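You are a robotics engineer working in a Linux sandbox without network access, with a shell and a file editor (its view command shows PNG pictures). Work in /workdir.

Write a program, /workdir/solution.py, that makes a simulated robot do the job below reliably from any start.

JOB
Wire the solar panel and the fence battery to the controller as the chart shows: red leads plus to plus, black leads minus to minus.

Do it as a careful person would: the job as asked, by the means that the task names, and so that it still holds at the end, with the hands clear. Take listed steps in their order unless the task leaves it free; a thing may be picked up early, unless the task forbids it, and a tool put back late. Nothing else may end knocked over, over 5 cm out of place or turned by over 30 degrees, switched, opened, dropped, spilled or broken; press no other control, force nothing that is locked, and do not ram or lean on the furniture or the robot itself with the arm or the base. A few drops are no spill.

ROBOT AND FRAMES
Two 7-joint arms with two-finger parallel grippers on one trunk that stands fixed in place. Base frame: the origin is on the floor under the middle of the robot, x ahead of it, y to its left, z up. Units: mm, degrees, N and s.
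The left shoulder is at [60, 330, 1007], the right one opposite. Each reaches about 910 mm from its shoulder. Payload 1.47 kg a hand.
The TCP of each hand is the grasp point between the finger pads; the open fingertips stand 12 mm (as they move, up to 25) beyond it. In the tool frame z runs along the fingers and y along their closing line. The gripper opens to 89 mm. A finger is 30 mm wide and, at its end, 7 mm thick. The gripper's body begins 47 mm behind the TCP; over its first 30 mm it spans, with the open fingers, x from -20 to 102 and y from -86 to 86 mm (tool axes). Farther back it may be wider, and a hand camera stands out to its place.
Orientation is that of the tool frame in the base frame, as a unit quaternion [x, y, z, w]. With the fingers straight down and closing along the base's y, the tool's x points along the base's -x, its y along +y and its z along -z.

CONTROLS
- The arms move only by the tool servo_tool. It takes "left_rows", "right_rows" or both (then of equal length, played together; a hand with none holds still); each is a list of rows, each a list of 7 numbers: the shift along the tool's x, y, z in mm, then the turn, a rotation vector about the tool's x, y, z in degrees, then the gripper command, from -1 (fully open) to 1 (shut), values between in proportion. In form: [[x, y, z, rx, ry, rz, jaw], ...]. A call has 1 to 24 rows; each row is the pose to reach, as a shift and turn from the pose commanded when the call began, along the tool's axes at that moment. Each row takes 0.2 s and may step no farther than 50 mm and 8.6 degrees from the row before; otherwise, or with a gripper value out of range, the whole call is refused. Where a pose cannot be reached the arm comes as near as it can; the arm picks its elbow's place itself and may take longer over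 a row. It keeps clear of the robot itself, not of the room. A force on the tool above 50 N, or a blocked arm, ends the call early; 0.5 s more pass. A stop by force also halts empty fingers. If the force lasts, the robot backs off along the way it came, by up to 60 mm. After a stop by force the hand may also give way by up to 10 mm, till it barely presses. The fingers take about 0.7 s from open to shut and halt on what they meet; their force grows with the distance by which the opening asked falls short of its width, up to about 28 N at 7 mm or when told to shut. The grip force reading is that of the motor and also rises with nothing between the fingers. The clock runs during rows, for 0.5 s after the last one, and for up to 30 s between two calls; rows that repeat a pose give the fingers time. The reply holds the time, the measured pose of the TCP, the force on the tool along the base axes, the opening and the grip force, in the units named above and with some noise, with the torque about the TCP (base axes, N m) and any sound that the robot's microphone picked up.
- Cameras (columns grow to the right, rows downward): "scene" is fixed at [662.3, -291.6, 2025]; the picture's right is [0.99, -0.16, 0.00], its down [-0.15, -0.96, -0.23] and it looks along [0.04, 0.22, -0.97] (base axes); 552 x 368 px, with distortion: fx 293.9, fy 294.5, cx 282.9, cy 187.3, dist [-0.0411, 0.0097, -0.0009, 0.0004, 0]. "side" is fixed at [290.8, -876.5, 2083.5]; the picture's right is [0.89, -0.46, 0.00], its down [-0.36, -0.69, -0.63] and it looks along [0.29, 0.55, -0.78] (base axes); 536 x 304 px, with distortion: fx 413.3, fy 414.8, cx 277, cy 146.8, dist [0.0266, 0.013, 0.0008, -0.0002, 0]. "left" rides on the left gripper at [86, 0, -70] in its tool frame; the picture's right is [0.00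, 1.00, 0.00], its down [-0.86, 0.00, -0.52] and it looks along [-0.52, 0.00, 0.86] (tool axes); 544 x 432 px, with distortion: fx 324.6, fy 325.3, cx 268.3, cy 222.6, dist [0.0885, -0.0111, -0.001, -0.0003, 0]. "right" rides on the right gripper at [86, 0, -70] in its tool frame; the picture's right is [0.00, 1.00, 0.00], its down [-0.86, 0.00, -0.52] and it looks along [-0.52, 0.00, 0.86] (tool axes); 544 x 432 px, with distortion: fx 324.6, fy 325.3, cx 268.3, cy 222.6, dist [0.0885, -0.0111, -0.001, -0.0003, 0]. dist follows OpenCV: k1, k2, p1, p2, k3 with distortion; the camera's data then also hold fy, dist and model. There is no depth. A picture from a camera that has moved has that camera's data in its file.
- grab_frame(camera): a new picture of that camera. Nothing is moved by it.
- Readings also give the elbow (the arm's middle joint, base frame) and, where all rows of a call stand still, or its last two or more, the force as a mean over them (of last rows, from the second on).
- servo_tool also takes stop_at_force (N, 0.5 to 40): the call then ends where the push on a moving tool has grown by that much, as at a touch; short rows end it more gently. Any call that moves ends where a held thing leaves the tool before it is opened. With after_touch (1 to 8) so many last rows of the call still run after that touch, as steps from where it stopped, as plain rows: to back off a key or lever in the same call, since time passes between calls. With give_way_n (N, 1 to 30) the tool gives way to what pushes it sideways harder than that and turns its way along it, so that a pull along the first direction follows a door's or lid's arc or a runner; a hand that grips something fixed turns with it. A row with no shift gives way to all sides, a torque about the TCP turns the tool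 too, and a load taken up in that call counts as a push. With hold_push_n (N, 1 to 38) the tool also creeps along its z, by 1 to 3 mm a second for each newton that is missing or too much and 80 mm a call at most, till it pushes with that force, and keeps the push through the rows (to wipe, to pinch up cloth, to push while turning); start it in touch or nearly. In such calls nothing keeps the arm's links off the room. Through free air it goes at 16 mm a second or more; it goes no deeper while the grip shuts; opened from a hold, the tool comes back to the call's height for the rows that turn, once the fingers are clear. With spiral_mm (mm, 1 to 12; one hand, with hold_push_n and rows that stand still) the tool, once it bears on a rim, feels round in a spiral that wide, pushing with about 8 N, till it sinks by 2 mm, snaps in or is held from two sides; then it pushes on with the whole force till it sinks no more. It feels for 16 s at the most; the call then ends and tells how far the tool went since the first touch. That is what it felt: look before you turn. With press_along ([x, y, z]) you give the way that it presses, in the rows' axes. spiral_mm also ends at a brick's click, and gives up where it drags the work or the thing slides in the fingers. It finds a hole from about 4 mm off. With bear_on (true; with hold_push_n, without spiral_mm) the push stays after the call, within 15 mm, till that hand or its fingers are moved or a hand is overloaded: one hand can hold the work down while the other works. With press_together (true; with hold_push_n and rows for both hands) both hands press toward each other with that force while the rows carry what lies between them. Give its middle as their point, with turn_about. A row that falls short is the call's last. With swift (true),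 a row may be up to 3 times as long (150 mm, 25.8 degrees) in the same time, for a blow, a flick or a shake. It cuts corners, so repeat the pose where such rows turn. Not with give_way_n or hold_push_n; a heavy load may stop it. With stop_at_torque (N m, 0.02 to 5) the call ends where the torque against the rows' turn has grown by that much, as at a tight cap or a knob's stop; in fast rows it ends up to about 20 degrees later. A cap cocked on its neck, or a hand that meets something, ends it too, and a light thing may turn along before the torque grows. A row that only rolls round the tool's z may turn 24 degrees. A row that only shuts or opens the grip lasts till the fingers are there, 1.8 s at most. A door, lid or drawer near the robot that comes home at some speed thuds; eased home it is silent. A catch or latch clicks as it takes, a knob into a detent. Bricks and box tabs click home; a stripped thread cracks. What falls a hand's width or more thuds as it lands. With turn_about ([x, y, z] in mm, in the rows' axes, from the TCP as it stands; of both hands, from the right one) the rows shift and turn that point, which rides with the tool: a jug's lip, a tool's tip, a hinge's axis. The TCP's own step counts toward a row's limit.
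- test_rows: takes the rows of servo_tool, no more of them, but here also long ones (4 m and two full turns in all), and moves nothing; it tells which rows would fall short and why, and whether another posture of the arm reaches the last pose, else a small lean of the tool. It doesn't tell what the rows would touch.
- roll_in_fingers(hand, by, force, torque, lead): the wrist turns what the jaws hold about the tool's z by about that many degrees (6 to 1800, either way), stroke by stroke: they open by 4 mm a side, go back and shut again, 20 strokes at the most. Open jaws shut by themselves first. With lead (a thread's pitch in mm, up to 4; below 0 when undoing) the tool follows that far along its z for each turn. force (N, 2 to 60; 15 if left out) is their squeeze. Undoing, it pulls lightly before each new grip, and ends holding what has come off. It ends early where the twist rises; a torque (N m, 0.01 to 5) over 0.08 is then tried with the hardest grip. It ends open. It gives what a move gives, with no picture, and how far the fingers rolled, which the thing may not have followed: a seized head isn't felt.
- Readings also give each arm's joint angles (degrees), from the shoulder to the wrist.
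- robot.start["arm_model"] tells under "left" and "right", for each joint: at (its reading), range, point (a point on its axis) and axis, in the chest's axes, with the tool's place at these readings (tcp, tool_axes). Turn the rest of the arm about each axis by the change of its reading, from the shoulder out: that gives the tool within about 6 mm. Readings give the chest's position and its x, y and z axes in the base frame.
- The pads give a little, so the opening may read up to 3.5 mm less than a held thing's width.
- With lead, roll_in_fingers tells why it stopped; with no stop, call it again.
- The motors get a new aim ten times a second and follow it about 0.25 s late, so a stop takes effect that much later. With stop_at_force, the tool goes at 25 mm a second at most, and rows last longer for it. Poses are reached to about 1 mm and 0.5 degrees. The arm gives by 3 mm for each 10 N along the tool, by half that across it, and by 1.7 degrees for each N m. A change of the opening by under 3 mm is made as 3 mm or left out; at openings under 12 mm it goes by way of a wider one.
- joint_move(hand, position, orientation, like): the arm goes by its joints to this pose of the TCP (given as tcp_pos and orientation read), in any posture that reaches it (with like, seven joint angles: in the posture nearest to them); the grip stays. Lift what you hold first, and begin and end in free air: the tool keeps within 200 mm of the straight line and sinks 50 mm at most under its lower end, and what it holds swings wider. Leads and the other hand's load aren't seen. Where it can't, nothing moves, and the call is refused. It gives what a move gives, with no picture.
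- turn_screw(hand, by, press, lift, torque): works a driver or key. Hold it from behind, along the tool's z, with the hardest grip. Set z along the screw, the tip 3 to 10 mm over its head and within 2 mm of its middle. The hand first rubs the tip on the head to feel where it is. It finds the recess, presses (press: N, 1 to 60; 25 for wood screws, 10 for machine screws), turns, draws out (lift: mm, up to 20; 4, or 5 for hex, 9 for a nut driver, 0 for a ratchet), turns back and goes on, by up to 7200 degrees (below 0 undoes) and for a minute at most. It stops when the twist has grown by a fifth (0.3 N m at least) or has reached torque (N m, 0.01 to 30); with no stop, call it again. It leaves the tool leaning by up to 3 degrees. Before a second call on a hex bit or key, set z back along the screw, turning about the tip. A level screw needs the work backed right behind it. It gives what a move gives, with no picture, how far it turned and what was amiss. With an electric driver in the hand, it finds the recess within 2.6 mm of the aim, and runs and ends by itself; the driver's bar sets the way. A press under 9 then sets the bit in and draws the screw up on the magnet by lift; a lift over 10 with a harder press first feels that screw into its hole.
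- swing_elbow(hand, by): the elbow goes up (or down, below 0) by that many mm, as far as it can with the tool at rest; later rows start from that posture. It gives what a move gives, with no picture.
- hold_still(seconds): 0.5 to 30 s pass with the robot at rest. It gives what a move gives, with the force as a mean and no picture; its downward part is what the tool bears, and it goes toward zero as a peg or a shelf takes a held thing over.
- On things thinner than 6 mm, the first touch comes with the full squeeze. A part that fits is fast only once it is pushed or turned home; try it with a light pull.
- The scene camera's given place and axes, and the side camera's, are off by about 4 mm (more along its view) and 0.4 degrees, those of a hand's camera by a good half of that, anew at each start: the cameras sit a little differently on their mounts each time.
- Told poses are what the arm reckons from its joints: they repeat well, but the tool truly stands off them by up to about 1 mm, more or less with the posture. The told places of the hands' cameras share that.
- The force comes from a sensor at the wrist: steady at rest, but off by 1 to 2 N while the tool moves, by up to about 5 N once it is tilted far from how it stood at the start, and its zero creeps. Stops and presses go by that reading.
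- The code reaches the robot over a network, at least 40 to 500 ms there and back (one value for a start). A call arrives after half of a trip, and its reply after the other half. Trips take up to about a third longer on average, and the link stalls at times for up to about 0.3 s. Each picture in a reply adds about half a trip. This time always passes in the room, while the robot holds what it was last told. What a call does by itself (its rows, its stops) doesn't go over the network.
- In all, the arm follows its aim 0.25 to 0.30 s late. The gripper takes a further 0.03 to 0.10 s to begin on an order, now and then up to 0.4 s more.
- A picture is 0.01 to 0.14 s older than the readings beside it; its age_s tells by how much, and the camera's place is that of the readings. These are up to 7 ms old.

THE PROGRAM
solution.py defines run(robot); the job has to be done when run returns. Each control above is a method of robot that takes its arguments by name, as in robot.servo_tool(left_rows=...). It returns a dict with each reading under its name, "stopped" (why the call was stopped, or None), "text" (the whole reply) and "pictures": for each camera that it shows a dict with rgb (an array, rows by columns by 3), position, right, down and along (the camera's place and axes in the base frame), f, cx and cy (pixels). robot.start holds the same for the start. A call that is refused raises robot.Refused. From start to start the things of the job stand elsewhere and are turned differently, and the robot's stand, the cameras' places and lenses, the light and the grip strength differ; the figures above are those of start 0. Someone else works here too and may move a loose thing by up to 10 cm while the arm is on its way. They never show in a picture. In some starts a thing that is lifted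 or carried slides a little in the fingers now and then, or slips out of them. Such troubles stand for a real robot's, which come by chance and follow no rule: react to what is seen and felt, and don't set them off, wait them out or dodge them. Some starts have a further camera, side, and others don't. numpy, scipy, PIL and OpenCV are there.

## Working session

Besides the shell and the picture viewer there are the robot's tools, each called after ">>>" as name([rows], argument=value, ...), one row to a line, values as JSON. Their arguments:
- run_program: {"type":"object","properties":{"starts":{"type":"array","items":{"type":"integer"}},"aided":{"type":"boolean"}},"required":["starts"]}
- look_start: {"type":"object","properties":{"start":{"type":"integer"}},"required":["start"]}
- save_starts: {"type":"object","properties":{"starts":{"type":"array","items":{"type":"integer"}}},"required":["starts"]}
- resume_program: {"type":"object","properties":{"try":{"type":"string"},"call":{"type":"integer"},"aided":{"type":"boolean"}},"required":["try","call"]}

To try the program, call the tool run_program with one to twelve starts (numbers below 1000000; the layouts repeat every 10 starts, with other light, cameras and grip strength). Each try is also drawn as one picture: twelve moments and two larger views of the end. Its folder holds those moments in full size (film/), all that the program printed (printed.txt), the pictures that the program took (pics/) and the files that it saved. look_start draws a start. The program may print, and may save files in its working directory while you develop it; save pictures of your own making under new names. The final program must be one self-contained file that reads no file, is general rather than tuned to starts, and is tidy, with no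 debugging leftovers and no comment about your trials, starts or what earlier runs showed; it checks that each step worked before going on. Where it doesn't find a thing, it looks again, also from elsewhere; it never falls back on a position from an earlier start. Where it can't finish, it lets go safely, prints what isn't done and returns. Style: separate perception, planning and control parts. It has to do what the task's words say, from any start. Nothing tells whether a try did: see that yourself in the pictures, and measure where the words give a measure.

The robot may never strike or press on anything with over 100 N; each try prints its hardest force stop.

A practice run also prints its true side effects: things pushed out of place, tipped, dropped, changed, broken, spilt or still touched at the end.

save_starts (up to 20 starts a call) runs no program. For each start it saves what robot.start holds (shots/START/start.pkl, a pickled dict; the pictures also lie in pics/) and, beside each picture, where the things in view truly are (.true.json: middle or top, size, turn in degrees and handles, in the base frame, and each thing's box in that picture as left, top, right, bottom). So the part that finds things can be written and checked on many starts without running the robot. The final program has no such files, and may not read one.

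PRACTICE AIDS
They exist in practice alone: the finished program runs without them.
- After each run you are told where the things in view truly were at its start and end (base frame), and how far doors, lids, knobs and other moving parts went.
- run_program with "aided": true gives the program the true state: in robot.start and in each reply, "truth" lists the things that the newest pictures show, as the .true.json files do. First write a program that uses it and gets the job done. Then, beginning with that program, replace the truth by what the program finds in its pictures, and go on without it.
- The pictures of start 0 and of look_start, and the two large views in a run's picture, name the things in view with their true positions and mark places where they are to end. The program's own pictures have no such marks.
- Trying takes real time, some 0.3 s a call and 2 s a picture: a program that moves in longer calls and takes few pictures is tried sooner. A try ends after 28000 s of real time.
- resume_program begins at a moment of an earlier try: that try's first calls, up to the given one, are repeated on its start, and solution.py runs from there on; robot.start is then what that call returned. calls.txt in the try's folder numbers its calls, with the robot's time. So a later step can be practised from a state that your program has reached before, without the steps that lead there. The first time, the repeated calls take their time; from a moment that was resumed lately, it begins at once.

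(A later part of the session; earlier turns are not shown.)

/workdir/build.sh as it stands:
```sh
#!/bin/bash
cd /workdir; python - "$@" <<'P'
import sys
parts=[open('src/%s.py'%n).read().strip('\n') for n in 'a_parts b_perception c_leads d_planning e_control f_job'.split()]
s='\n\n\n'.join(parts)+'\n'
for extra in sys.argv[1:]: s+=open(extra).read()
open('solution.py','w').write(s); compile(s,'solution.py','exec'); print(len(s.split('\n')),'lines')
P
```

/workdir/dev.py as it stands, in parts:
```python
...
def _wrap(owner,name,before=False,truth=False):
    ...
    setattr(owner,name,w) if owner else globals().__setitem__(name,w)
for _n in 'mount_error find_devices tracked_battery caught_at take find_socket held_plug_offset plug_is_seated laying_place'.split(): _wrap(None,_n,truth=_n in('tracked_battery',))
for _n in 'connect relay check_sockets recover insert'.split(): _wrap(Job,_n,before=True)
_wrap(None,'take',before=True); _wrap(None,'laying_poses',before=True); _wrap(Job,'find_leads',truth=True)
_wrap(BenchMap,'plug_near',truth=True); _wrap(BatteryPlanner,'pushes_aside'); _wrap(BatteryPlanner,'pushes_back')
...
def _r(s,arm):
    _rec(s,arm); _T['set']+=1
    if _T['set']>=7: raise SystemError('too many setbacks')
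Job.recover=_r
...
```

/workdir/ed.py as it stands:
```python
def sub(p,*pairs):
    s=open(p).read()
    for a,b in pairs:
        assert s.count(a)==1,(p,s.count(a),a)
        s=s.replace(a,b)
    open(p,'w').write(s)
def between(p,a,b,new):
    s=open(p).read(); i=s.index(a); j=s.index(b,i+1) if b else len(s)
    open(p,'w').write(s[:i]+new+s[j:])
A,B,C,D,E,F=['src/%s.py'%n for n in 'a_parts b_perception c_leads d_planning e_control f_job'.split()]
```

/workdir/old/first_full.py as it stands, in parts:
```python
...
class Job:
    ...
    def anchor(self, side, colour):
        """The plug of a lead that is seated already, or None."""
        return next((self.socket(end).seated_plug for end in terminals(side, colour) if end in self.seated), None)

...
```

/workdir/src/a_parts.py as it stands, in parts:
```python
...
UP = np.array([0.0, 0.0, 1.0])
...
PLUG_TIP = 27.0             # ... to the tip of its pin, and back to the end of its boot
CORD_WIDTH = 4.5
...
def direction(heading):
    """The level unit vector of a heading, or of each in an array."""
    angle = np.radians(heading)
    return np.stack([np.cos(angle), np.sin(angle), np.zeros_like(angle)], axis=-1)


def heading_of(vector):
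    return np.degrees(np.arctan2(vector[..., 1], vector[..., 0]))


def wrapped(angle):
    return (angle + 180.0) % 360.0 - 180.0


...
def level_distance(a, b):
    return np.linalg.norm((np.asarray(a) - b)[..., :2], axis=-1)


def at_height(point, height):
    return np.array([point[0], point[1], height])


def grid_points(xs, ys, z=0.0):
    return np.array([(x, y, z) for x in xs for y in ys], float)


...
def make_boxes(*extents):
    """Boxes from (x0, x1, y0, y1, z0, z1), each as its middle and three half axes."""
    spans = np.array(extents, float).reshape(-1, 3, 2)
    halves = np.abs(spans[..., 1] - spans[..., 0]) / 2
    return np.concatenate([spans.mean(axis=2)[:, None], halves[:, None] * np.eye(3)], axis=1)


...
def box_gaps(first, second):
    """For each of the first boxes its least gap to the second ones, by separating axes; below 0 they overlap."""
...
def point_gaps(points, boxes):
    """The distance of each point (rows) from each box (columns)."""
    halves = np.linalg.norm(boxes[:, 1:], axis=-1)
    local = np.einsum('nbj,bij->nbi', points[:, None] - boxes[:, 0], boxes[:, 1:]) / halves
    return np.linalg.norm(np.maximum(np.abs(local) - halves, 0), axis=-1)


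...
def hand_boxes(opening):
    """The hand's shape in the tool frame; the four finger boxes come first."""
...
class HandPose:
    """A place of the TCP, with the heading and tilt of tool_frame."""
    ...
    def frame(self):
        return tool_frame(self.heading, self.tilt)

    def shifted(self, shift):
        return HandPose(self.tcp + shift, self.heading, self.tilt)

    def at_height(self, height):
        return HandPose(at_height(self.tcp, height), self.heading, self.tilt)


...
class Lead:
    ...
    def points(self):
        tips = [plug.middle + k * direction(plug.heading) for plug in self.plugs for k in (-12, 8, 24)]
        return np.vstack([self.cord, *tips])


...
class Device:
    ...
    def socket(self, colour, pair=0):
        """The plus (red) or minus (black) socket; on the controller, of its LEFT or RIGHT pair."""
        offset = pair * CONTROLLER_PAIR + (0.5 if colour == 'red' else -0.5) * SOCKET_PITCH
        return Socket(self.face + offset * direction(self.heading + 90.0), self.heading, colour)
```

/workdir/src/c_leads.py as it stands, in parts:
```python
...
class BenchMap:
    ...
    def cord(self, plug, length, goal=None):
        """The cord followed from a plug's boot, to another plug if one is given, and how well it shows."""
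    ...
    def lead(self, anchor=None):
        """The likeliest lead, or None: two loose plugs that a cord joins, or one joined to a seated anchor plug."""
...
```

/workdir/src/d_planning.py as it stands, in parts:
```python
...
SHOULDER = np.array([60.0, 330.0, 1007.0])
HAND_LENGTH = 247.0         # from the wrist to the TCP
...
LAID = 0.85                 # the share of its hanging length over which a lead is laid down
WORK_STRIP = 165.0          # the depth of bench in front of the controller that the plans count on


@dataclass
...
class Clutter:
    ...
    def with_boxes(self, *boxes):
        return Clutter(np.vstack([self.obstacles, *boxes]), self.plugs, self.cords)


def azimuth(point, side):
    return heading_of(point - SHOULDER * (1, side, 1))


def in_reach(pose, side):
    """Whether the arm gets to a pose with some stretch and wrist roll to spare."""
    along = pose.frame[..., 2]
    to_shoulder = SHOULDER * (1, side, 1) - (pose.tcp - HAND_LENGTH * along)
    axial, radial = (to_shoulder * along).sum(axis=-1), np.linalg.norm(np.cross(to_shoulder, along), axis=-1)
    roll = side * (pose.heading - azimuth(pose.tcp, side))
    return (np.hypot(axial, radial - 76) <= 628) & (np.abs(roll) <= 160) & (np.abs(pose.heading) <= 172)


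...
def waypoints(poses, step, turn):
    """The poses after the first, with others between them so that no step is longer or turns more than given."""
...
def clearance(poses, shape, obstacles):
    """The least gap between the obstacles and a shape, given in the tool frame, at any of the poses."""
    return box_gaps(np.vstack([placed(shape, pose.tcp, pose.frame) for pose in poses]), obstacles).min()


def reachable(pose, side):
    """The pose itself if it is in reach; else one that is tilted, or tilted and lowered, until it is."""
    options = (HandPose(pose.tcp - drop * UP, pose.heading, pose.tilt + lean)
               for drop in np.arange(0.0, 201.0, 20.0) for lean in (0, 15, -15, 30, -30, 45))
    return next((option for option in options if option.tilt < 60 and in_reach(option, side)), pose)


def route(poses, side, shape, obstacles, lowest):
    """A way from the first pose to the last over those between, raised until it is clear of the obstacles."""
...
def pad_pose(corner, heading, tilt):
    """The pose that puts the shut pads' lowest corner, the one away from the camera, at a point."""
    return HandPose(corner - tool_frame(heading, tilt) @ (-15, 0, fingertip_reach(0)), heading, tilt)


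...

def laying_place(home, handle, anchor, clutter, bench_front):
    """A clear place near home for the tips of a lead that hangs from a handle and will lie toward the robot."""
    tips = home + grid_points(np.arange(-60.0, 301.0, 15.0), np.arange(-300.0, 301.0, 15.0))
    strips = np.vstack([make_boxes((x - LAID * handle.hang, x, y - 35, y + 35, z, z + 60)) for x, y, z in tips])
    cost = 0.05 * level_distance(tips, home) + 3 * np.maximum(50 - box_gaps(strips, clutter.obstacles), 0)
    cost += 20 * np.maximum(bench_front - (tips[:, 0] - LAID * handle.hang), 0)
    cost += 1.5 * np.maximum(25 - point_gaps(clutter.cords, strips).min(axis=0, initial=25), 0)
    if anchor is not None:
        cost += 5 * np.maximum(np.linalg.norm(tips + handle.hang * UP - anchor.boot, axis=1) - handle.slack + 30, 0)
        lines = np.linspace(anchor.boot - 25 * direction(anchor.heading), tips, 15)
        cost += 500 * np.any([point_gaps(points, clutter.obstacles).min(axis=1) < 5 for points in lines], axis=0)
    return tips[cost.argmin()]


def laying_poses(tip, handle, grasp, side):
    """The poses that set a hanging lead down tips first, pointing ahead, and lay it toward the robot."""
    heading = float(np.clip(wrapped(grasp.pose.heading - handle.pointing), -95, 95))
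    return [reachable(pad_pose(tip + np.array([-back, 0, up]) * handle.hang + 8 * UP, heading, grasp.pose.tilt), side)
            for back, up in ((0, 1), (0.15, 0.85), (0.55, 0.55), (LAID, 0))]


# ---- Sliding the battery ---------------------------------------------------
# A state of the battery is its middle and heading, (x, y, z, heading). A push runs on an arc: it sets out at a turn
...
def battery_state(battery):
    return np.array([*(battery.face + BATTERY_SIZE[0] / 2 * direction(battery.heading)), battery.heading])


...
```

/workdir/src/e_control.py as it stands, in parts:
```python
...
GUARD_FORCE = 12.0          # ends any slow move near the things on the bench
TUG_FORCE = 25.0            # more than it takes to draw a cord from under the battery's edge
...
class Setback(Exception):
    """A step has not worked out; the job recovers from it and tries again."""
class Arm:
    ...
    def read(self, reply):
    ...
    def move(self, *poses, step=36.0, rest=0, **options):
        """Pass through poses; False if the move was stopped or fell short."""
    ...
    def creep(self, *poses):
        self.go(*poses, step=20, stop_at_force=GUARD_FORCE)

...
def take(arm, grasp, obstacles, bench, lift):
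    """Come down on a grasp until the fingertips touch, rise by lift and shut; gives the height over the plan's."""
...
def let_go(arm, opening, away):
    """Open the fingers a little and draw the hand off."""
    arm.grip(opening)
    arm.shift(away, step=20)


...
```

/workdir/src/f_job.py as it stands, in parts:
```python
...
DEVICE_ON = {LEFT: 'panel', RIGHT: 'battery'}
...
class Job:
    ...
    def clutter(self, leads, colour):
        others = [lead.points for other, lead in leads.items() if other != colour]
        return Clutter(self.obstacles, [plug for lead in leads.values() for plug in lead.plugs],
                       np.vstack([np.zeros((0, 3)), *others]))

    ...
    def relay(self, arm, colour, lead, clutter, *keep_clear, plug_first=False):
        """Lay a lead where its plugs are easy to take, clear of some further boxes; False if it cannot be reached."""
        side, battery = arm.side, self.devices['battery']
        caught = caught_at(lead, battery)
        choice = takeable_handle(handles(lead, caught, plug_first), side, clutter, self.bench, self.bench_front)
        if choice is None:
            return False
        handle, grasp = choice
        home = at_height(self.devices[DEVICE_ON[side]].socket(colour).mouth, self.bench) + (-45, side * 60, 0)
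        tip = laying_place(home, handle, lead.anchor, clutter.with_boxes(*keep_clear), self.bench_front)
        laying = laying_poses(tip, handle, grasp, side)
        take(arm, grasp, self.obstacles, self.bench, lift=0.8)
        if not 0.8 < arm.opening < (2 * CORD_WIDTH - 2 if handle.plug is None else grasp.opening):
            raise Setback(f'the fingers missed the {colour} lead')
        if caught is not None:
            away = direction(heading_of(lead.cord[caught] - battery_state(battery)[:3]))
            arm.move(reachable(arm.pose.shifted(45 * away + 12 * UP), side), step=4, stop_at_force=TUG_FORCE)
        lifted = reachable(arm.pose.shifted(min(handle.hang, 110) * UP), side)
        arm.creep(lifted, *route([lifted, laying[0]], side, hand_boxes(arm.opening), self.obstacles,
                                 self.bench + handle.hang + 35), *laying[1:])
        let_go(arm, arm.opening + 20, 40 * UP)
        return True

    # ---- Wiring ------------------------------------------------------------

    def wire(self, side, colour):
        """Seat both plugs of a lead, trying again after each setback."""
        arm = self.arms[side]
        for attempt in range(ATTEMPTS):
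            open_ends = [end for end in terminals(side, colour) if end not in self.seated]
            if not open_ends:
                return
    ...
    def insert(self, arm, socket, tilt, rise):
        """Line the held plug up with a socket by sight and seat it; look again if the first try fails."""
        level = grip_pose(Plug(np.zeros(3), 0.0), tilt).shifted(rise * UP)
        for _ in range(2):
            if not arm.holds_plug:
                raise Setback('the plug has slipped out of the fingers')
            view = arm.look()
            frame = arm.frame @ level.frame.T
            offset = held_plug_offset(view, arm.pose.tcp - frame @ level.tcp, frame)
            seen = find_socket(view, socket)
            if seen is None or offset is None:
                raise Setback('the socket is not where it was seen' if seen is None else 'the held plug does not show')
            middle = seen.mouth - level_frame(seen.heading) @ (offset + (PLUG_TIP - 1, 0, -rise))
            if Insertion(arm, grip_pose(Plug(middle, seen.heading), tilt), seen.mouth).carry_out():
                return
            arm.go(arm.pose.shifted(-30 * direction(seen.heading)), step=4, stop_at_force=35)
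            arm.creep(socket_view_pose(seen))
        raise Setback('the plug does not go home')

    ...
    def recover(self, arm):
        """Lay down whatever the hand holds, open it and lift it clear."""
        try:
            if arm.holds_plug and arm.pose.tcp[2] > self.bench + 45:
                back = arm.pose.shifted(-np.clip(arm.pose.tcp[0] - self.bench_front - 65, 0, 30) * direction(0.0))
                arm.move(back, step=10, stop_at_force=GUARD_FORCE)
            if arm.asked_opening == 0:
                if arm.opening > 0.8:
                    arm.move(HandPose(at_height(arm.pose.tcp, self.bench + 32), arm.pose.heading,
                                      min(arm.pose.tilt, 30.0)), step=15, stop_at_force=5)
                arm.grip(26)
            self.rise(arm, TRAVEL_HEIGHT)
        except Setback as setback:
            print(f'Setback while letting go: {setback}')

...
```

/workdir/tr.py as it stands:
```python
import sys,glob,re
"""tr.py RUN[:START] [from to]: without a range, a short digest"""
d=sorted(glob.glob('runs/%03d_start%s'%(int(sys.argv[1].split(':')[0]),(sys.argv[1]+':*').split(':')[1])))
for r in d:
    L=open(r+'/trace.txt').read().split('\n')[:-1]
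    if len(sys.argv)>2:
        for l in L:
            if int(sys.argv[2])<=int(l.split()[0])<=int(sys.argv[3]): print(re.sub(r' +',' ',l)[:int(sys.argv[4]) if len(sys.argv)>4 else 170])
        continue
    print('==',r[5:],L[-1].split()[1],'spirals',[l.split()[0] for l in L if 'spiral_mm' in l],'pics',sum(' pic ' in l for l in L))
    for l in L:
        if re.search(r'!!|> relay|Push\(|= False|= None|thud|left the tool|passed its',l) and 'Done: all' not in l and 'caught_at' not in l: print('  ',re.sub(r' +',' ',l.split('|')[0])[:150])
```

```bash
cd /workdir; cat > /tmp/e1.py <<'P'
exec(open('ed.py').read())
sub(D,('''WORK_STRIP = 165.0          # the depth of bench in front of the controller that the plans count on
''','''WORK_STRIP = 165.0          # the depth of bench in front of the controller that the plans count on
WORK_WIDTH = 510.0          # ... and its width to either side of the robot
'''),
('''def in_reach(pose, side):
    """Whether the arm gets to a pose with some stretch and wrist roll to spare."""
    along = pose.frame[..., 2]
    to_shoulder = SHOULDER * (1, side, 1) - (pose.tcp - HAND_LENGTH * along)
    axial, radial = (to_shoulder * along).sum(axis=-1), np.linalg.norm(np.cross(to_shoulder, along), axis=-1)
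    roll = side * (pose.heading - azimuth(pose.tcp, side))
    return (np.hypot(axial, radial - 76) <= 628) & (np.abs(roll) <= 160) & (np.abs(pose.heading) <= 172)
''','''def overreach(pose, side):
    """How far a pose lies beyond the arm's easy stretch."""
    along = pose.frame[..., 2]
    to_shoulder = SHOULDER * (1, side, 1) - (pose.tcp - HAND_LENGTH * along)
    axial, radial = (to_shoulder * along).sum(axis=-1), np.linalg.norm(np.cross(to_shoulder, along), axis=-1)
    return np.maximum(np.hypot(axial, radial - 76) - 628, 0)


def in_reach(pose, side):
    """Whether the arm gets to a pose with some stretch and wrist roll to spare."""
    roll = pose.heading - azimuth(pose.tcp, side)
    return (overreach(pose, side) == 0) & (np.abs(roll) <= 160) & (np.abs(pose.heading) <= 172)


def overhang(points, bench_front):
    """How far points lie outside the part of the bench that the plans count on."""
    return np.maximum(np.maximum(bench_front - points[:, 0], np.abs(points[:, 1]) - WORK_WIDTH), 0)
'''))
between(D,"def laying_place(","# ---- Sliding the battery",'''def laying_poses(home, handle, grasp, side, anchor, clutter, bench_front):
    """The poses that set a hanging lead down tips first, in a clear place near home, and lay it toward the robot."""
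    tips = home + grid_points(np.arange(-60.0, 301.0, 15.0), np.arange(-300.0, 301.0, 15.0))
    heading = float(np.clip(wrapped(grasp.pose.heading - handle.pointing), -95, 95))
    stages = [pad_pose(tips + np.array([-back, 0, up]) * handle.hang + 8 * UP, heading, grasp.pose.tilt)
              for back, up in ((0, 1), (0.15, 0.85), (0.55, 0.55), (LAID, 0))]
    strips = np.vstack([make_boxes((x - LAID * handle.hang, x, y - 35, y + 35, z, z + 60)) for x, y, z in tips])
    cost = (0.05 * level_distance(tips, home) + 1.5 * overreach(stages[0], side)
            + 20 * overhang(tips - (LAID * handle.hang, 0, 0), bench_front)
            + 3 * np.maximum(50 - box_gaps(strips, clutter.obstacles), 0)
            + 1.5 * np.maximum(25 - point_gaps(clutter.cords, strips).min(axis=0, initial=25), 0))
    if anchor is not None:
        cost += 5 * np.maximum(np.linalg.norm(tips + handle.hang * UP - anchor.boot, axis=1) - handle.slack + 30, 0)
        lines = np.linspace(anchor.boot - 25 * direction(anchor.heading), tips, 15)
        cost += 500 * np.any([point_gaps(points, clutter.obstacles).min(axis=1) < 5 for points in lines], axis=0)
    return [reachable(HandPose(stage.tcp[cost.argmin()], heading, stage.tilt), side) for stage in stages]


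def release_pose(pose, side, obstacles, bench, bench_front):
    """Where to let go of a lead after a setback: on the open bench, and with upright fingers, on which no cord hooks.

    The way there slants, so that what hangs is laid out and does not pile up round the hand.
    """
    below, steps = at_height(pose.tcp, bench + 30), np.arange(-150.0, 151.0, 15.0)
    spots = below + grid_points(steps, steps)
    cost = (np.abs(level_distance(spots, below) - 0.6 * (pose.tcp[2] - below[2]))
            + 20 * overhang(spots, bench_front + 30) + 4 * np.maximum(65 - point_gaps(spots, obstacles).min(axis=1), 0))
    for spot, tilt in itertools.product(spots[np.argsort(cost)[:60]], (5.0, 25.0)):
        goal = HandPose(spot, pose.heading, tilt)
        if in_reach(goal, side) and clearance([*waypoints([pose, goal], 20, 15), goal], hand_boxes(26), obstacles) > 2:
            return goal
    return HandPose(below, pose.heading, pose.tilt)


''')
between(F,"        handle, grasp = choice\n        home =","    # ---- Wiring",'''        handle, grasp = choice
        take(arm, grasp, self.obstacles, self.bench, lift=0.8)
        if not 0.8 < arm.opening < (2 * CORD_WIDTH - 2 if handle.plug is None else grasp.opening):
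            raise Setback(f'the fingers missed the {colour} lead')
        if caught is None:
            home = at_height(self.devices[DEVICE_ON[side]].socket(colour).mouth, self.bench) + (-45, side * 60, 0)
            laying = laying_poses(home, handle, grasp, side, lead.anchor, clutter.with_boxes(*keep_clear),
                                  self.bench_front)
            lifted = reachable(arm.pose.shifted(min(handle.hang, 110) * UP), side)
            arm.creep(lifted, *route([lifted, laying[0]], side, hand_boxes(arm.opening), self.obstacles,
                                     self.bench + handle.hang + 35), *laying[1:])
        else:
            away = direction(heading_of(lead.cord[caught] - battery_state(battery)[:3]))
            arm.move(reachable(arm.pose.shifted(45 * away + 8 * UP), side), step=4, stop_at_force=TUG_FORCE)
        let_go(arm, arm.opening + 20, 40 * UP)
        return True

''')
sub(F,('''        """Lay a lead where its plugs are easy to take, clear of some further boxes; False if it cannot be reached."""
''','''        """Lay a lead where its plugs are easy to take, clear of some further boxes; False if it cannot be reached.

        A cord that is caught at the battery's edge is only drawn free.
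        """
'''),
('''            if arm.holds_plug and arm.pose.tcp[2] > self.bench + 45:
                back = arm.pose.shifted(-np.clip(arm.pose.tcp[0] - self.bench_front - 65, 0, 30) * direction(0.0))
                arm.move(back, step=10, stop_at_force=GUARD_FORCE)
            if arm.asked_opening == 0:
                if arm.opening > 0.8:
                    arm.move(HandPose(at_height(arm.pose.tcp, self.bench + 32), arm.pose.heading,
                                      min(arm.pose.tilt, 30.0)), step=15, stop_at_force=5)
''','''            if arm.asked_opening == 0:
                if arm.opening > 0.8 and arm.pose.tcp[2] > self.bench + 45:
                    arm.move(release_pose(arm.pose, arm.side, self.obstacles, self.bench, self.bench_front),
                             step=15, stop_at_force=7)
'''),
("(offset + (PLUG_TIP - 1, 0, -rise))","(offset + (PLUG_TIP, 0, -rise))"))
s=open('dev.py').read()
s=s.replace("plug_is_seated laying_place'","plug_is_seated laying_poses release_pose'").replace(" _wrap(None,'laying_poses',before=True);"," _wrap(None,'takeable_handle');").replace("_T['set']>=7","_T['set']>=12")
open('dev.py','w').write(s)
P
python /tmp/e1.py; ./build.sh dev.py
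```

```text
1766 lines
```

>>> run_program(starts=[103,113,123,112,122,114,124,110], aided=true)

```text
start 103: the program ran to its end; ended at 788 s after 375 calls; force stops 0; side effects: none; picture: runs/031_start103/film.png
truly, at the start (base frame, mm): red lead middle [604.0, 569.0, 743.0]; red plug middle [715.0, 558.0, 747.0], turned -110.0 degrees; red plug middle [697.0, 507.0, 747.0], turned -110.0 degrees; black lead middle [534.0, 331.0, 743.0]; black plug middle [641.0, 361.0, 747.0], turned -88.0 degrees; black plug middle [643.0, 307.0, 747.0], turned -88.0 degrees; red lead middle [757.0, -293.0, 743.0]; red plug middle [853.0, -237.0, 747.0], turned -74.0 degrees; red plug middle [868.0, -289.0, 747.0], turned -73.0 degrees; black lead middle [563.0, -403.0, 743.0]; black plug middle [673.0, -395.0, 747.0], turned -100.0 degrees; black plug middle [664.0, -448.0, 747.0], turned -100.0 degrees
truly, at the end (base frame, mm): red lead middle [584.0, 191.0, 761.0]; red plug middle [686.0, 266.0, 778.0], turned -90.0 degrees; red plug middle [686.0, 115.0, 778.0], turned -90.0 degrees; black lead middle [584.0, 145.0, 759.0]; black plug middle [686.0, 221.0, 778.0], turned -90.0 degrees; black plug middle [686.0, 70.0, 778.0], turned -90.0 degrees; red lead middle [584.0, -49.0, 771.0]; red plug middle [665.0, -138.0, 778.0], turned 133.0 degrees; red plug middle [686.0, 10.0, 778.0], turned -90.0 degrees; black lead middle [584.0, -81.0, 763.0]; black plug middle [641.0, -177.0, 778.0], turned -122.0 degrees; black plug middle [687.0, -34.0, 778.0], turned -90.0 degrees; fence battery middle [704.0, -190.0, 793.0], turned -123.0 degrees
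Done: all eight plugs are seated.
TRUTH r[686, 266, 778]/0~91 r[686, 115, 778]/0 b[686, 221, 778]/0 b[686, 70, 778]/0 r[665, -138, 778]/-137~91 r[686, 10, 778]/0 b[641, -177, 778]/-32 b[687, -34, 778]/0 BAT[704, -190, 793]/-33
time 787.6 calls 375

start 113: the program ran to its end; ended at 724 s after 357 calls; force stops 0; side effects: none; picture: runs/031_start113/film.png
truly, at the start (base frame, mm): red lead middle [604.0, 569.0, 743.0]; red plug middle [715.0, 558.0, 747.0], turned -110.0 degrees; red plug middle [697.0, 507.0, 747.0], turned -110.0 degrees; black lead middle [534.0, 331.0, 743.0]; black plug middle [641.0, 361.0, 747.0], turned -88.0 degrees; black plug middle [643.0, 307.0, 747.0], turned -88.0 degrees; red lead middle [757.0, -293.0, 743.0]; red plug middle [853.0, -237.0, 747.0], turned -74.0 degrees; red plug middle [868.0, -289.0, 747.0], turned -73.0 degrees; black lead middle [563.0, -403.0, 743.0]; black plug middle [673.0, -395.0, 747.0], turned -100.0 degrees; black plug middle [664.0, -448.0, 747.0], turned -100.0 degrees; fence battery middle [705.0, -190.0, 793.0], turned -121.0 degrees
truly, at the end (base frame, mm): red lead middle [584.0, 190.0, 761.0]; red plug middle [686.0, 265.0, 778.0], turned -90.0 degrees; red plug middle [687.0, 115.0, 778.0], turned -90.0 degrees; black lead middle [584.0, 145.0, 759.0]; black plug middle [686.0, 220.0, 778.0], turned -90.0 degrees; black plug middle [687.0, 70.0, 778.0], turned -90.0 degrees; red lead middle [584.0, -49.0, 771.0]; red plug middle [665.0, -139.0, 778.0], turned 174.0 degrees; red plug middle [687.0, 10.0, 778.0], turned -89.0 degrees; black lead middle [584.0, -82.0, 763.0]; black plug middle [641.0, -176.0, 778.0], turned -123.0 degrees; black plug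 middle [686.0, -35.0, 778.0], turned -90.0 degrees; fence battery middle [704.0, -190.0, 793.0], turned -123.0 degrees
Done: all eight plugs are seated.
TRUTH r[686, 265, 778]/0~91 r[687, 115, 778]/0 b[686, 220, 778]/0 b[687, 70, 778]/0 r[665, -139, 778]/-96 r[687, 10, 778]/1 b[641, -176, 778]/-33 b[686, -35, 778]/0 BAT[704, -190, 793]/-33
time 724.2 calls 357

start 123: the program ran to its end; ended at 754 s after 365 calls; force stops 0; side effects: none; picture: runs/031_start123/film.png
truly, at the start (base frame, mm): red lead middle [604.0, 569.0, 743.0]; red plug middle [715.0, 558.0, 747.0], turned -110.0 degrees; red plug middle [697.0, 507.0, 747.0], turned -110.0 degrees; black lead middle [534.0, 331.0, 743.0]; black plug middle [641.0, 361.0, 747.0], turned -88.0 degrees; black plug middle [643.0, 307.0, 747.0], turned -88.0 degrees; red lead middle [757.0, -293.0, 743.0]; red plug middle [853.0, -237.0, 747.0], turned -74.0 degrees; red plug middle [868.0, -289.0, 747.0], turned -73.0 degrees; black lead middle [563.0, -403.0, 743.0]; black plug middle [673.0, -395.0, 747.0], turned -100.0 degrees; black plug middle [664.0, -448.0, 747.0], turned -100.0 degrees; fence battery middle [705.0, -190.0, 793.0], turned -121.0 degrees
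truly, at the end (base frame, mm): red lead middle [584.0, 190.0, 761.0]; red plug middle [686.0, 266.0, 778.0], turned -90.0 degrees; red plug middle [687.0, 114.0, 778.0], turned -90.0 degrees; black lead middle [585.0, 145.0, 759.0]; black plug middle [687.0, 220.0, 778.0], turned -90.0 degrees; black plug middle [686.0, 70.0, 778.0], turned -90.0 degrees; red lead middle [577.0, -48.0, 770.0]; red plug middle [665.0, -139.0, 778.0], turned 58.0 degrees; red plug middle [686.0, 10.0, 778.0], turned -90.0 degrees; black lead middle [582.0, -82.0, 766.0]; black plug middle [641.0, -177.0, 778.0], turned -122.0 degrees; black plug middle [686.0, -35.0, 778.0], turned -90.0 degrees; fence battery middle [704.0, -190.0, 793.0], turned -122.0 degrees
Done: all eight plugs are seated.
TRUTH r[686, 266, 778]/0 r[687, 114, 778]/0 b[687, 220, 778]/0 b[686, 70, 778]/0 r[665, -139, 778]/148~91 r[686, 10, 778]/0~91 b[641, -177, 778]/-32 b[686, -35, 778]/0 BAT[704, -190, 793]/-32
time 754.1 calls 365

start 112: the program ran to its end; ended at 2310 s after 1317 calls; force stops 0; side effects: none; picture: runs/031_start112/film.png
truly, at the start (base frame, mm): red lead middle [598.0, 600.0, 743.0]; red plug middle [708.0, 582.0, 747.0], turned -113.0 degrees; red plug middle [687.0, 532.0, 747.0], turned -113.0 degrees; black lead middle [576.0, 284.0, 743.0]; black plug middle [648.0, 369.0, 747.0], turned -54.0 degrees; black plug middle [679.0, 325.0, 747.0], turned -54.0 degrees; red lead middle [788.0, -142.0, 743.0]; red plug middle [890.0, -188.0, 747.0], turned -128.0 degrees; red plug middle [855.0, -229.0, 747.0], turned -128.0 degrees; black lead middle [694.0, -511.0, 743.0]; black plug middle [764.0, -425.0, 747.0], turned -53.0 degrees; black plug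 middle [797.0, -468.0, 747.0], turned -53.0 degrees; fence battery middle [624.0, -88.0, 793.0], turned -70.0 degrees
truly, at the end (base frame, mm): red lead middle [584.0, 190.0, 761.0]; red plug middle [686.0, 266.0, 778.0], turned -90.0 degrees; red plug middle [687.0, 115.0, 778.0], turned -90.0 degrees; black lead middle [585.0, 145.0, 759.0]; black plug middle [687.0, 220.0, 778.0], turned -90.0 degrees; black plug middle [687.0, 70.0, 778.0], turned -90.0 degrees; red lead middle [559.0, -76.0, 767.0]; red plug middle [683.0, 11.0, 778.0], turned -90.0 degrees; red plug middle [551.0, -117.0, 778.0], turned 129.0 degrees; black lead middle [558.0, -59.0, 765.0]; black plug middle [579.0, -152.0, 778.0], turned -50.0 degrees; black plug middle [687.0, -34.0, 778.0], turned -92.0 degrees
Setback at the battery's plus socket: the hand met something
Setback at the battery's plus socket: the fingers missed the red lead
Setback at the battery's plus socket: the hand met something
Setback at the battery's plus socket: the fingers missed the red lead
Setback at the battery's plus socket: the fingers missed the red lead
Setback at the battery's plus socket: the fingers missed the red lead
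Setback at the battery's plus socket: the fingers missed the red lead
Setback at the battery's plus socket: the hand met something
Setback at the battery's plus socket: the fingers missed the red lead
Setback at the battery's plus socket: the fingers missed the red lead
Setback at the battery's plus socket: the hand met something
Done: all eight plugs are seated.
TRUTH r[686, 266, 778]/0 r[687, 115, 778]/0~91 b[687, 220, 778]/0 b[687, 70, 778]/0~91 r[683, 11, 778]/0 r[551, -117, 778]/-141 b[579, -152, 778]/40 b[687, -34, 778]/-2 BAT[612, -96, 793]/40
time 2309.8 calls 1317

start 122: the program ran to its end; ended at 872 s after 380 calls; force stops 0; side effects: none; picture: runs/031_start122/film.png
truly, at the start (base frame, mm): red lead middle [598.0, 600.0, 743.0]; red plug middle [708.0, 582.0, 747.0], turned -113.0 degrees; red plug middle [687.0, 532.0, 747.0], turned -113.0 degrees; black lead middle [576.0, 284.0, 743.0]; black plug middle [648.0, 369.0, 747.0], turned -54.0 degrees; black plug middle [679.0, 325.0, 747.0], turned -54.0 degrees; red lead middle [788.0, -142.0, 743.0]; red plug middle [890.0, -188.0, 747.0], turned -128.0 degrees; red plug middle [855.0, -229.0, 747.0], turned -128.0 degrees; black lead middle [694.0, -511.0, 743.0]; black plug middle [764.0, -425.0, 747.0], turned -53.0 degrees; black plug middle [797.0, -468.0, 747.0], turned -53.0 degrees; fence battery middle [624.0, -88.0, 793.0], turned -70.0 degrees
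truly, at the end (base frame, mm): red lead middle [584.0, 191.0, 761.0]; red plug middle [686.0, 266.0, 778.0], turned -90.0 degrees; red plug middle [687.0, 115.0, 778.0], turned -90.0 degrees; black lead middle [585.0, 145.0, 759.0]; black plug middle [686.0, 221.0, 778.0], turned -90.0 degrees; black plug middle [687.0, 70.0, 778.0], turned -90.0 degrees; red lead middle [555.0, -59.0, 761.0]; red plug middle [563.0, -140.0, 778.0], turned -54.0 degrees; red plug middle [687.0, 10.0, 778.0], turned -89.0 degrees; black lead middle [556.0, -96.0, 770.0]; black plug middle [589.0, -177.0, 778.0], turned -55.0 degrees; black plug middle [687.0, -34.0, 778.0], turned -90.0 degrees
Done: all eight plugs are seated.
TRUTH r[686, 266, 778]/0 r[687, 115, 778]/0 b[686, 221, 778]/0 b[687, 70, 778]/0 r[563, -140, 778]/36 r[687, 10, 778]/1 b[589, -177, 778]/35 b[687, -34, 778]/0 BAT[625, -123, 793]/36
time 872.0 calls 380

start 114: the program ran to its end; ended at 808 s after 402 calls; force stops 0; side effects: none; picture: runs/031_start114/film.png
truly, at the start (base frame, mm): red lead middle [716.0, 513.0, 743.0]; red plug middle [821.0, 549.0, 747.0], turned -85.0 degrees; red plug middle [825.0, 495.0, 747.0], turned -85.0 degrees; black lead middle [545.0, 313.0, 743.0]; black plug middle [643.0, 365.0, 747.0], turned -76.0 degrees; black plug middle [656.0, 312.0, 747.0], turned -76.0 degrees; red lead middle [605.0, -337.0, 743.0]; red plug middle [708.0, -294.0, 747.0], turned -81.0 degrees; red plug middle [716.0, -347.0, 747.0], turned -81.0 degrees; black lead middle [567.0, -494.0, 743.0]; black plug middle [648.0, -418.0, 747.0], turned -61.0 degrees; black plug middle [674.0, -466.0, 747.0], turned -61.0 degrees; fence battery middle [618.0,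 -66.0, 793.0], turned -54.0 degrees
truly, at the end (base frame, mm): red lead middle [583.0, 190.0, 761.0]; red plug middle [685.0, 265.0, 778.0], turned -90.0 degrees; red plug middle [686.0, 114.0, 778.0], turned -90.0 degrees; black lead middle [584.0, 145.0, 759.0]; black plug middle [687.0, 221.0, 778.0], turned -90.0 degrees; black plug middle [686.0, 70.0, 778.0], turned -90.0 degrees; red lead middle [543.0, -66.0, 756.0]; red plug middle [686.0, 10.0, 778.0], turned -89.0 degrees; red plug middle [562.0, -133.0, 778.0], turned -39.0 degrees; black lead middle [560.0, -85.0, 773.0]; black plug middle [597.0, -161.0, 778.0], turned -40.0 degrees; black plug middle [687.0, -34.0, 778.0], turned -91.0 degrees
Done: all eight plugs are seated.
TRUTH r[685, 265, 778]/0 r[686, 114, 778]/0 b[687, 221, 778]/0 b[686, 70, 778]/0 r[686, 10, 778]/1 r[562, -133, 778]/51 b[597, -161, 778]/50 b[687, -34, 778]/-1 BAT[618, -100, 793]/51
time 808.4 calls 402

start 124: the program ran to its end; ended at 800 s after 403 calls; force stops 0; side effects: none; picture: runs/031_start124/film.png
truly, at the start (base frame, mm): red lead middle [716.0, 513.0, 743.0]; red plug middle [821.0, 549.0, 747.0], turned -85.0 degrees; red plug middle [825.0, 495.0, 747.0], turned -85.0 degrees; black lead middle [545.0, 313.0, 743.0]; black plug middle [643.0, 365.0, 747.0], turned -76.0 degrees; black plug middle [656.0, 312.0, 747.0], turned -76.0 degrees; red lead middle [605.0, -337.0, 743.0]; red plug middle [708.0, -294.0, 747.0], turned -81.0 degrees; red plug middle [716.0, -347.0, 747.0], turned -81.0 degrees; black lead middle [567.0, -494.0, 743.0]; black plug middle [648.0, -418.0, 747.0], turned -61.0 degrees; black plug middle [674.0, -466.0, 747.0], turned -61.0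 degrees; fence battery middle [618.0, -66.0, 793.0], turned -54.0 degrees
truly, at the end (base frame, mm): red lead middle [583.0, 190.0, 761.0]; red plug middle [686.0, 265.0, 778.0], turned -90.0 degrees; red plug middle [686.0, 115.0, 778.0], turned -90.0 degrees; black lead middle [584.0, 145.0, 759.0]; black plug middle [687.0, 220.0, 778.0], turned -89.0 degrees; black plug middle [686.0, 70.0, 778.0], turned -90.0 degrees; red lead middle [550.0, -57.0, 771.0]; red plug middle [559.0, -128.0, 778.0], turned 156.0 degrees; red plug middle [686.0, 10.0, 778.0], turned -89.0 degrees; black lead middle [559.0, -80.0, 766.0]; black plug middle [593.0, -157.0, 778.0], turned -41.0 degrees; black plug middle [686.0, -34.0, 778.0], turned -92.0 degrees
Done: all eight plugs are seated.
TRUTH r[686, 265, 778]/0 r[686, 115, 778]/0 b[687, 220, 778]/1 b[686, 70, 778]/0 r[559, -128, 778]/-114 r[686, 10, 778]/1 b[593, -157, 778]/49 b[686, -34, 778]/-2 BAT[615, -96, 793]/50
time 799.9 calls 403

start 110: the program ran to its end; ended at 787 s after 371 calls; force stops 0; side effects: none; picture: runs/031_start110/film.png
truly, at the start (base frame, mm): red lead middle [551.0, 420.0, 743.0]; red plug middle [646.0, 479.0, 747.0], turned -73.0 degrees; red plug middle [662.0, 427.0, 747.0], turned -73.0 degrees; black lead middle [586.0, 305.0, 743.0]; black plug middle [670.0, 377.0, 747.0], turned -63.0 degrees; black plug middle [695.0, 329.0, 747.0], turned -63.0 degrees; red lead middle [568.0, -335.0, 743.0]; red plug middle [676.0, -307.0, 747.0], turned -89.0 degrees; red plug middle [677.0, -361.0, 747.0], turned -89.0 degrees; black lead middle [718.0, -381.0, 743.0]; black plug middle [784.0, -286.0, 747.0], turned -69.0 degrees; black plug middle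 [803.0, -336.0, 747.0], turned -69.0 degrees
truly, at the end (base frame, mm): red lead middle [583.0, 192.0, 765.0]; red plug middle [686.0, 265.0, 778.0], turned -90.0 degrees; red plug middle [687.0, 115.0, 778.0], turned -90.0 degrees; black lead middle [592.0, 148.0, 771.0]; black plug middle [687.0, 70.0, 778.0], turned -90.0 degrees; black plug middle [686.0, 220.0, 778.0], turned -74.0 degrees; red lead middle [562.0, -85.0, 780.0]; red plug middle [602.0, -164.0, 778.0], turned 154.0 degrees; red plug middle [687.0, 10.0, 778.0], turned -89.0 degrees; black lead middle [590.0, -124.0, 771.0]; black plug middle [687.0, -35.0, 778.0], turned -93.0 degrees; black plug middle [629.0, -200.0, 778.0], turned -54.0 degrees
Done: all eight plugs are seated.
TRUTH r[686, 265, 778]/0 r[687, 115, 778]/0 b[687, 70, 778]/0 b[686, 220, 778]/16 r[602, -164, 778]/-116~91 r[687, 10, 778]/1 b[687, -35, 778]/-3 b[629, -200, 778]/36 BAT[664, -145, 793]/38
time 787.3 calls 371
```

```bash
cd /workdir; python tr.py 31:112; grep -n "heard" runs/031_start112/trace.txt | cut -c1-150; grep -o "^ *[0-9]* .*r\[68[0-9], 1[01], 77[0-9]\]" runs/031_start112/trace.txt | sed 's/ \+\([0-9]*s\).*\(r\[68.*\)/ \2/' | awk '{k=$2$3; if(k!=p) print; p=k}'
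```

```text
== 031_start112 2310s spirals ['1275'] pics 212
    17 28s pushes_aside = [Push(270 0.00 120)] 
    23 39s > relay red L(P([ 855.3 -228.3 750. ] -37 s1.20) P([ 889.7 -187.7 750. ] -37 s1.19) s2.04)
    38 95s pushes_aside = [Push(270 0.00 120)] 
    96 217s > relay red L(P([ 544.9 -205.1 750. ] -74 s1.10) s1.93)
    108 255s !! Setback at the battery's plus socket: the hand met something
    130 286s > relay red L(P([ 592.1 -163.3 750. ] -27 s0.52) s1.26)
    151 335s > relay red L(P([621.1 -86.3 750. ] -118 s0.86) s1.28)
    159 353s !! Setback at the battery's plus socket: the fingers missed the red lead
    174 374s > relay red L(P([620.7 -87.9 750. ] -118 s0.87) s1.54)
    194 417s > relay red L(P([617.9 -78.9 750. ] 12 s0.55) s1.21)
    202 446s !! Setback at the battery's plus socket: the hand met something
    219 470s > relay red L(P([ 589.9 -205.5 750. ] -114 s1.10) s1.52)
    227 487s !! Setback at the battery's plus socket: the fingers missed the red lead
    243 511s > relay red L(P([ 588.3 -213.3 750. ] -115 s1.06) s1.46)
    250 527s !! Setback at the battery's plus socket: the fingers missed the red lead
    276 562s > relay red L(P([ 590.5 -213.9 750. ] -114 s1.13) s1.17)
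    293 598s > relay red L(P([ 573.1 -219.7 750. ] -102 s0.87) s1.58)
    299 612s !! Setback at the battery's plus socket: the fingers missed the red lead
    395 806s pushes_back = [Push(90 0.15 100)] 
    576 1145s pushes_aside = [Push(270 -0.15 100)] 
    602 1187s > relay red L(P([ 579.9 -225.7 750. ] -104 s0.89) s1.60)
    645 1252s > relay red L( s0.56)
    685 1317s > relay red L( s0.56)
    691 1332s !! Setback at the battery's plus socket: the fingers missed the red lead
    731 1379s > relay red L( s0.57)
    741 1406s !! Setback at the battery's plus socket: the hand met something
    782 1458s > relay red L( s0.55)
    822 1521s > relay red L( s0.57)
    865 1590s > relay red L( s0.56)
    904 1653s > relay red L( s0.59)
    909 1666s !! Setback at the battery's plus socket: the fingers missed the red lead
    948 1713s > relay red L( s0.59)
    953 1728s !! Setback at the battery's plus socket: the fingers missed the red lead
    992 1772s > relay red L( s0.59)
    999 1794s !! Setback at the battery's plus socket: the hand met something
   1014 1814s pushes_back = [Push(90 0.15 100)] 
   1047 1868s pushes_aside = [Push(270 -0.15 140)] 
   1098 1940s > relay red L( s0.59)
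   1140 2005s > relay red L( s0.59)
   1180 2065s > relay red L( s0.58)
   1221 2129s > relay red L( s0.58)
   1288 2262s pushes_back = [Push(90 0.15 170)] 
70:  84   201s       . [681.4  10.9 798.1] f [-8.6  1.2 -0.4] w 14.0  heard: snap
342: 340   695s       . [ 604.7 -245.6  800.2] f [-8.8 -2.2 -5.3] w 14.0  heard: snap
388: 385   791s       . [673.2 -34.2 802.3] f [-17.1   0.2  -0.7] w 14.0  heard: snap
447: 453   923s       . [666.7  69.2 800.8] f [-9.9 -2.  -1. ] w 14.0  heard: snap
486: 492   989s       . [669.6 221.  800.5] f [-7.8 -1.6 -0.4] w 14.0  heard: snap
520: 525  1068s       . [671.5 113.9 800.2] f [-6.8 -1.4 -1. ] w 14.0  heard: snap
554: 558  1122s       . [670.4 265.9 800.5] f [-7.7 -0.9  0.8] w 14.0  heard: snap
1145:1277  2246s       . [ 603.7 -238.5  799.8] f [-9.2 -1.2  0. ] w 14.0  heard: snap
  93 r[687, 10, 778]
 188 r[687, 11, 778]
 213 r[686, 10, 778]
 618 r[686, 11, 778]
 756 r[685, 11, 778]
 795 r[684, 10, 778]
 878 r[684, 11, 778]
1238 r[683, 10, 778]
1308 r[683, 11, 778]
```

```bash
cd /workdir; grep "find_leads = " runs/031_start112/trace.txt | sed 's/^ *\([0-9]*\) .*find_leads = /\1 /; s/r\[708[^B]*b\[679, 325, 747\]\/36//' | cut -c1-250 | sed -n '4,40p' | awk 'NR<16||NR%3==0'; grep "pic .* find_leads" runs/031_start112/trace.txt | awk '{printf "%s:%s ",$1,$4}' | cut -c1-900
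```

```text
96 {red:L(P([ 544.9 -205.1  750. ] -74 s1.10) s1.93), black:L(P([ 797.7 -466.3  750. ] 36 s0.85) P([ 765.5 -423.1  750. ] 37 s0.83) s1.20)} |  r[687, 10, 778]/0 r[542, -206, 747]/-72 b[764, -425, 747]/37 b[797, -468, 747]/37 BAT[667, -198, 793]/21
130 {red:L(P([ 592.1 -163.3  750. ] -27 s0.52) s1.26), black:L(P([ 797.9 -466.9  750. ] 37 s0.88) P([ 765.3 -423.9  750. ] 37 s0.77) s1.49)} |  r[687, 10, 778]/1 r[562, -198, 749]/-169 b[764, -425, 747]/37 b[797, -468, 747]/37 BAT[667, -198, 793]/21
151 {red:L(P([621.1 -86.3 750. ] -118 s0.86) s1.28), black:L(P([ 797.3 -466.7  750. ] 36 s0.84) P([ 765.3 -423.7  750. ] 36 s0.82) s1.51)} |  r[687, 10, 778]/0 r[618, -89, 750]/-118 b[764, -425, 747]/37 b[797, -468, 747]/37 BAT[667, -198, 793]/21
174 {red:L(P([620.7 -87.9 750. ] -118 s0.87) s1.54), black:L(P([ 798.1 -466.3  750. ] 36 s0.90) P([ 766.1 -422.9  750. ] 36 s0.78) s1.19)} |  r[687, 10, 778]/0 r[618, -89, 750]/-118 b[764, -425, 747]/37 b[797, -468, 747]/37 BAT[667, -198, 793]/21
194 {red:L(P([617.9 -78.9 750. ] 12 s0.55) s1.21), black:L(P([ 797.7 -466.9  750. ] 37 s0.84) P([ 765.3 -423.7  750. ] 38 s0.81) s1.49)} |  r[687, 11, 778]/0 r[617, -121, 750]/-125 b[764, -425, 747]/37 b[797, -468, 747]/37 BAT[667, -198, 793]/21
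219 {black:L(P([ 797.9 -466.9  750. ] 37 s0.87) P([ 765.5 -423.7  750. ] 37 s0.80) s1.51), red:L(P([ 589.9 -205.5  750. ] -114 s1.10) s1.52)} |  r[686, 10, 778]/1 r[587, -205, 747]/-120 b[764, -425, 747]/37 b[797, -468, 747]/37 BAT[667, -198, 793]/21
243 {black:L(P([ 797.1 -467.5  750. ] 38 s0.84) P([ 765.1 -424.5  750. ] 38 s0.77) s1.49), red:L(P([ 588.3 -213.3  750. ] -115 s1.06) s1.46)} |  r[686, 10, 778]/1 r[585, -214, 747]/-129 b[764, -425, 747]/37 b[797, -468, 747]/37 BAT[667, -198, 793]/21
276 {black:L(P([ 764.5 -425.1  750. ] 38 s0.85) P([ 796.7 -467.9  750. ] 38 s0.84) s1.51), red:L(P([ 590.5 -213.9  750. ] -114 s1.13) s1.17)} |  r[686, 10, 778]/1 r[588, -213, 747]/-130 b[764, -425, 747]/37 b[797, -468, 747]/37 BAT[667, -198, 793]/21
293 {red:L(P([ 573.1 -219.7  750. ] -102 s0.87) s1.58), black:L(P([ 765.5 -423.1  750. ] 37 s0.88) P([ 797.7 -466.1  750. ] 37 s0.88) s1.23)} |  r[686, 10, 778]/0 r[570, -221, 750]/-102 b[764, -425, 747]/37 b[797, -468, 747]/37 BAT[667, -198, 793]/21
312 {red:L(P([ 579.9 -227.7  750. ] -102 s0.91) s1.33), black:L(P([ 797.5 -467.1  750. ] 38 s0.88) P([ 765.1 -424.5  750. ] 36 s0.76) s1.49)} |  r[686, 10, 778]/0 r[578, -227, 750]/-102 b[764, -425, 747]/37 b[797, -468, 747]/37 BAT[667, -198, 793]/21
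356 {red:L(P([ 580.5 -224.9  750. ] -102 s0.90) s1.60), black:L(P([ 619.7 -455.7  750. ] -40 s0.80) s1.45)} |  r[686, 10, 778]/0 r[578, -227, 750]/-102 b[618, -241, 778]/21~91 b[617, -458, 747]/-37 BAT[667, -198, 793]/21
428 {black:L(P([648.7 368.7 750. ] 36 s0.89) P([679.3 324.7 750. ] 36 s0.81) s1.44), red:L(P([708.3 580.5 750. ] -23 s1.12) P([687.3 531.5 750. ] -24 s1.11) s1.96)} |  r[686, 10, 778]/0 r[578, -227, 750]/-102 b[587, -167, 778]/34 b[687, -34, 778]/-1
467 {black:L(P([620.9 263.7 750. ] 56 s0.67) s1.27), red:L(P([708.5 580.7 750. ] -24 s1.13) P([687.7 531.3 750. ] -24 s1.09) s1.97)} | r[708, 582, 747]/-23 r[687, 532, 747]/-23 b[619, 265, 747]/55 b[687, 69, 778]/0~91 r[686, 10, 778]/0 r[578, -227, 7
502 {black:L( s1.44), red:L(P([686.9 531.5 750. ] -24 s1.11) P([708.5 580.5 750. ] -25 s1.11) s1.96)} | r[708, 582, 747]/-23 r[687, 532, 747]/-23 b[687, 221, 778]/0 b[687, 70, 778]/0~91 r[686, 10, 778]/0 r[578, -227, 750]/-102 b[587, -167, 778]/34 b[
535 {black:L( s1.65), red:L(P([614.3 315.7 750. ] 58 s1.10) s2.04)} | r[613, 317, 747]/57 r[687, 115, 777]/0~92 b[687, 221, 778]/0 b[687, 70, 778]/0~91 r[686, 10, 778]/0 r[578, -227, 750]/-102 b[587, -167, 778]/34 b[687, -34, 778]/-1
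645 {black:L( s1.72), red:L( s0.56)} | r[686, 266, 778]/0 r[687, 115, 778]/0~91 b[687, 220, 778]/0 b[687, 70, 778]/0~91 r[686, 11, 778]/0 r[522, -23, 581]/-32~33 b[621, -240, 778]/20 b[687, -35, 778]/0 BAT[670, -198, 793]/21
782 {black:L( s1.72), red:L( s0.55)} | r[686, 266, 778]/0 r[687, 115, 778]/0~91 b[687, 220, 778]/0 b[687, 70, 778]/0~91 r[685, 11, 778]/0 r[513, -15, 587]/-62~33 b[621, -240, 778]/20 b[687, -35, 778]/1 BAT[670, -198, 793]/21
904 {black:L( s1.72), red:L( s0.59)} | r[686, 266, 778]/0 r[687, 115, 778]/0~91 b[687, 220, 778]/0 b[687, 70, 778]/0~91 r[684, 11, 778]/-2~91 r[506, -26, 593]/-32~35 b[621, -240, 778]/20 b[687, -35, 778]/1 BAT[670, -198, 793]/21
1052 {black:L( s1.35)} | r[686, 266, 778]/0 r[687, 115, 778]/0~91 b[687, 220, 778]/0 b[687, 70, 778]/0~91 r[684, 11, 778]/-2~91 r[506, -26, 593]/-32~35 b[589, -166, 778]/34 b[687, -34, 778]/-2 BAT[627, -113, 793]/35
1180 {black:L( s1.74), red:L( s0.58)} | r[686, 266, 778]/0 r[687, 115, 778]/0~91 b[687, 220, 778]/0 b[687, 70, 778]/0~91 r[684, 11, 778]/0 r[505, -30, 605]/-44~36 b[632, -278, 778]/13 b[687, -35, 778]/0~91 BAT[686, -242, 793]/14
21:8 23:9 41:11 61:13 96:17 127:20 130:21 148:23 151:24 174:27 191:29 194:30 216:33 219:34 240:37 243:38 262:41 265:42 267:43 271:44 276:45 293:47 312:50 353:54 356:55 426:62 428:63 464:66 467:67 502:70 535:73 581:79 602:81 621:83 624:84 626:85 631:86 636:87 640:88 645:89 662:91 665:92 667:93 671:94 676:95 680:96 685:97 708:101 711:102 713:103 717:104 722:105 726:106 731:107 759:111 762:112 764:113 768:114 773:115 777:116 782:117 798:119 801:120 803:121 808:122 813:123 817:124 822:125 842:127 845:128 847:129 851:130 856:131 860:132 865:133 881:135 884:136 886:137 890:138 895:139 899:140 904:141 925:145 928:146 930:147 934:148 939:149 943:150 948:151 969:155 972:156 974:157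 978:158 983:159 987:160 992:161 1052:169 1074:171 1077:172 1079:173 1084:174 1089:175 1093:176 1098:177 1117:179 1120:180 1122:181 1126:182 1131:183 1135:184 1140:185 1157:187 1160:188 1162:189 1166:190 1171:191 1175:1
```

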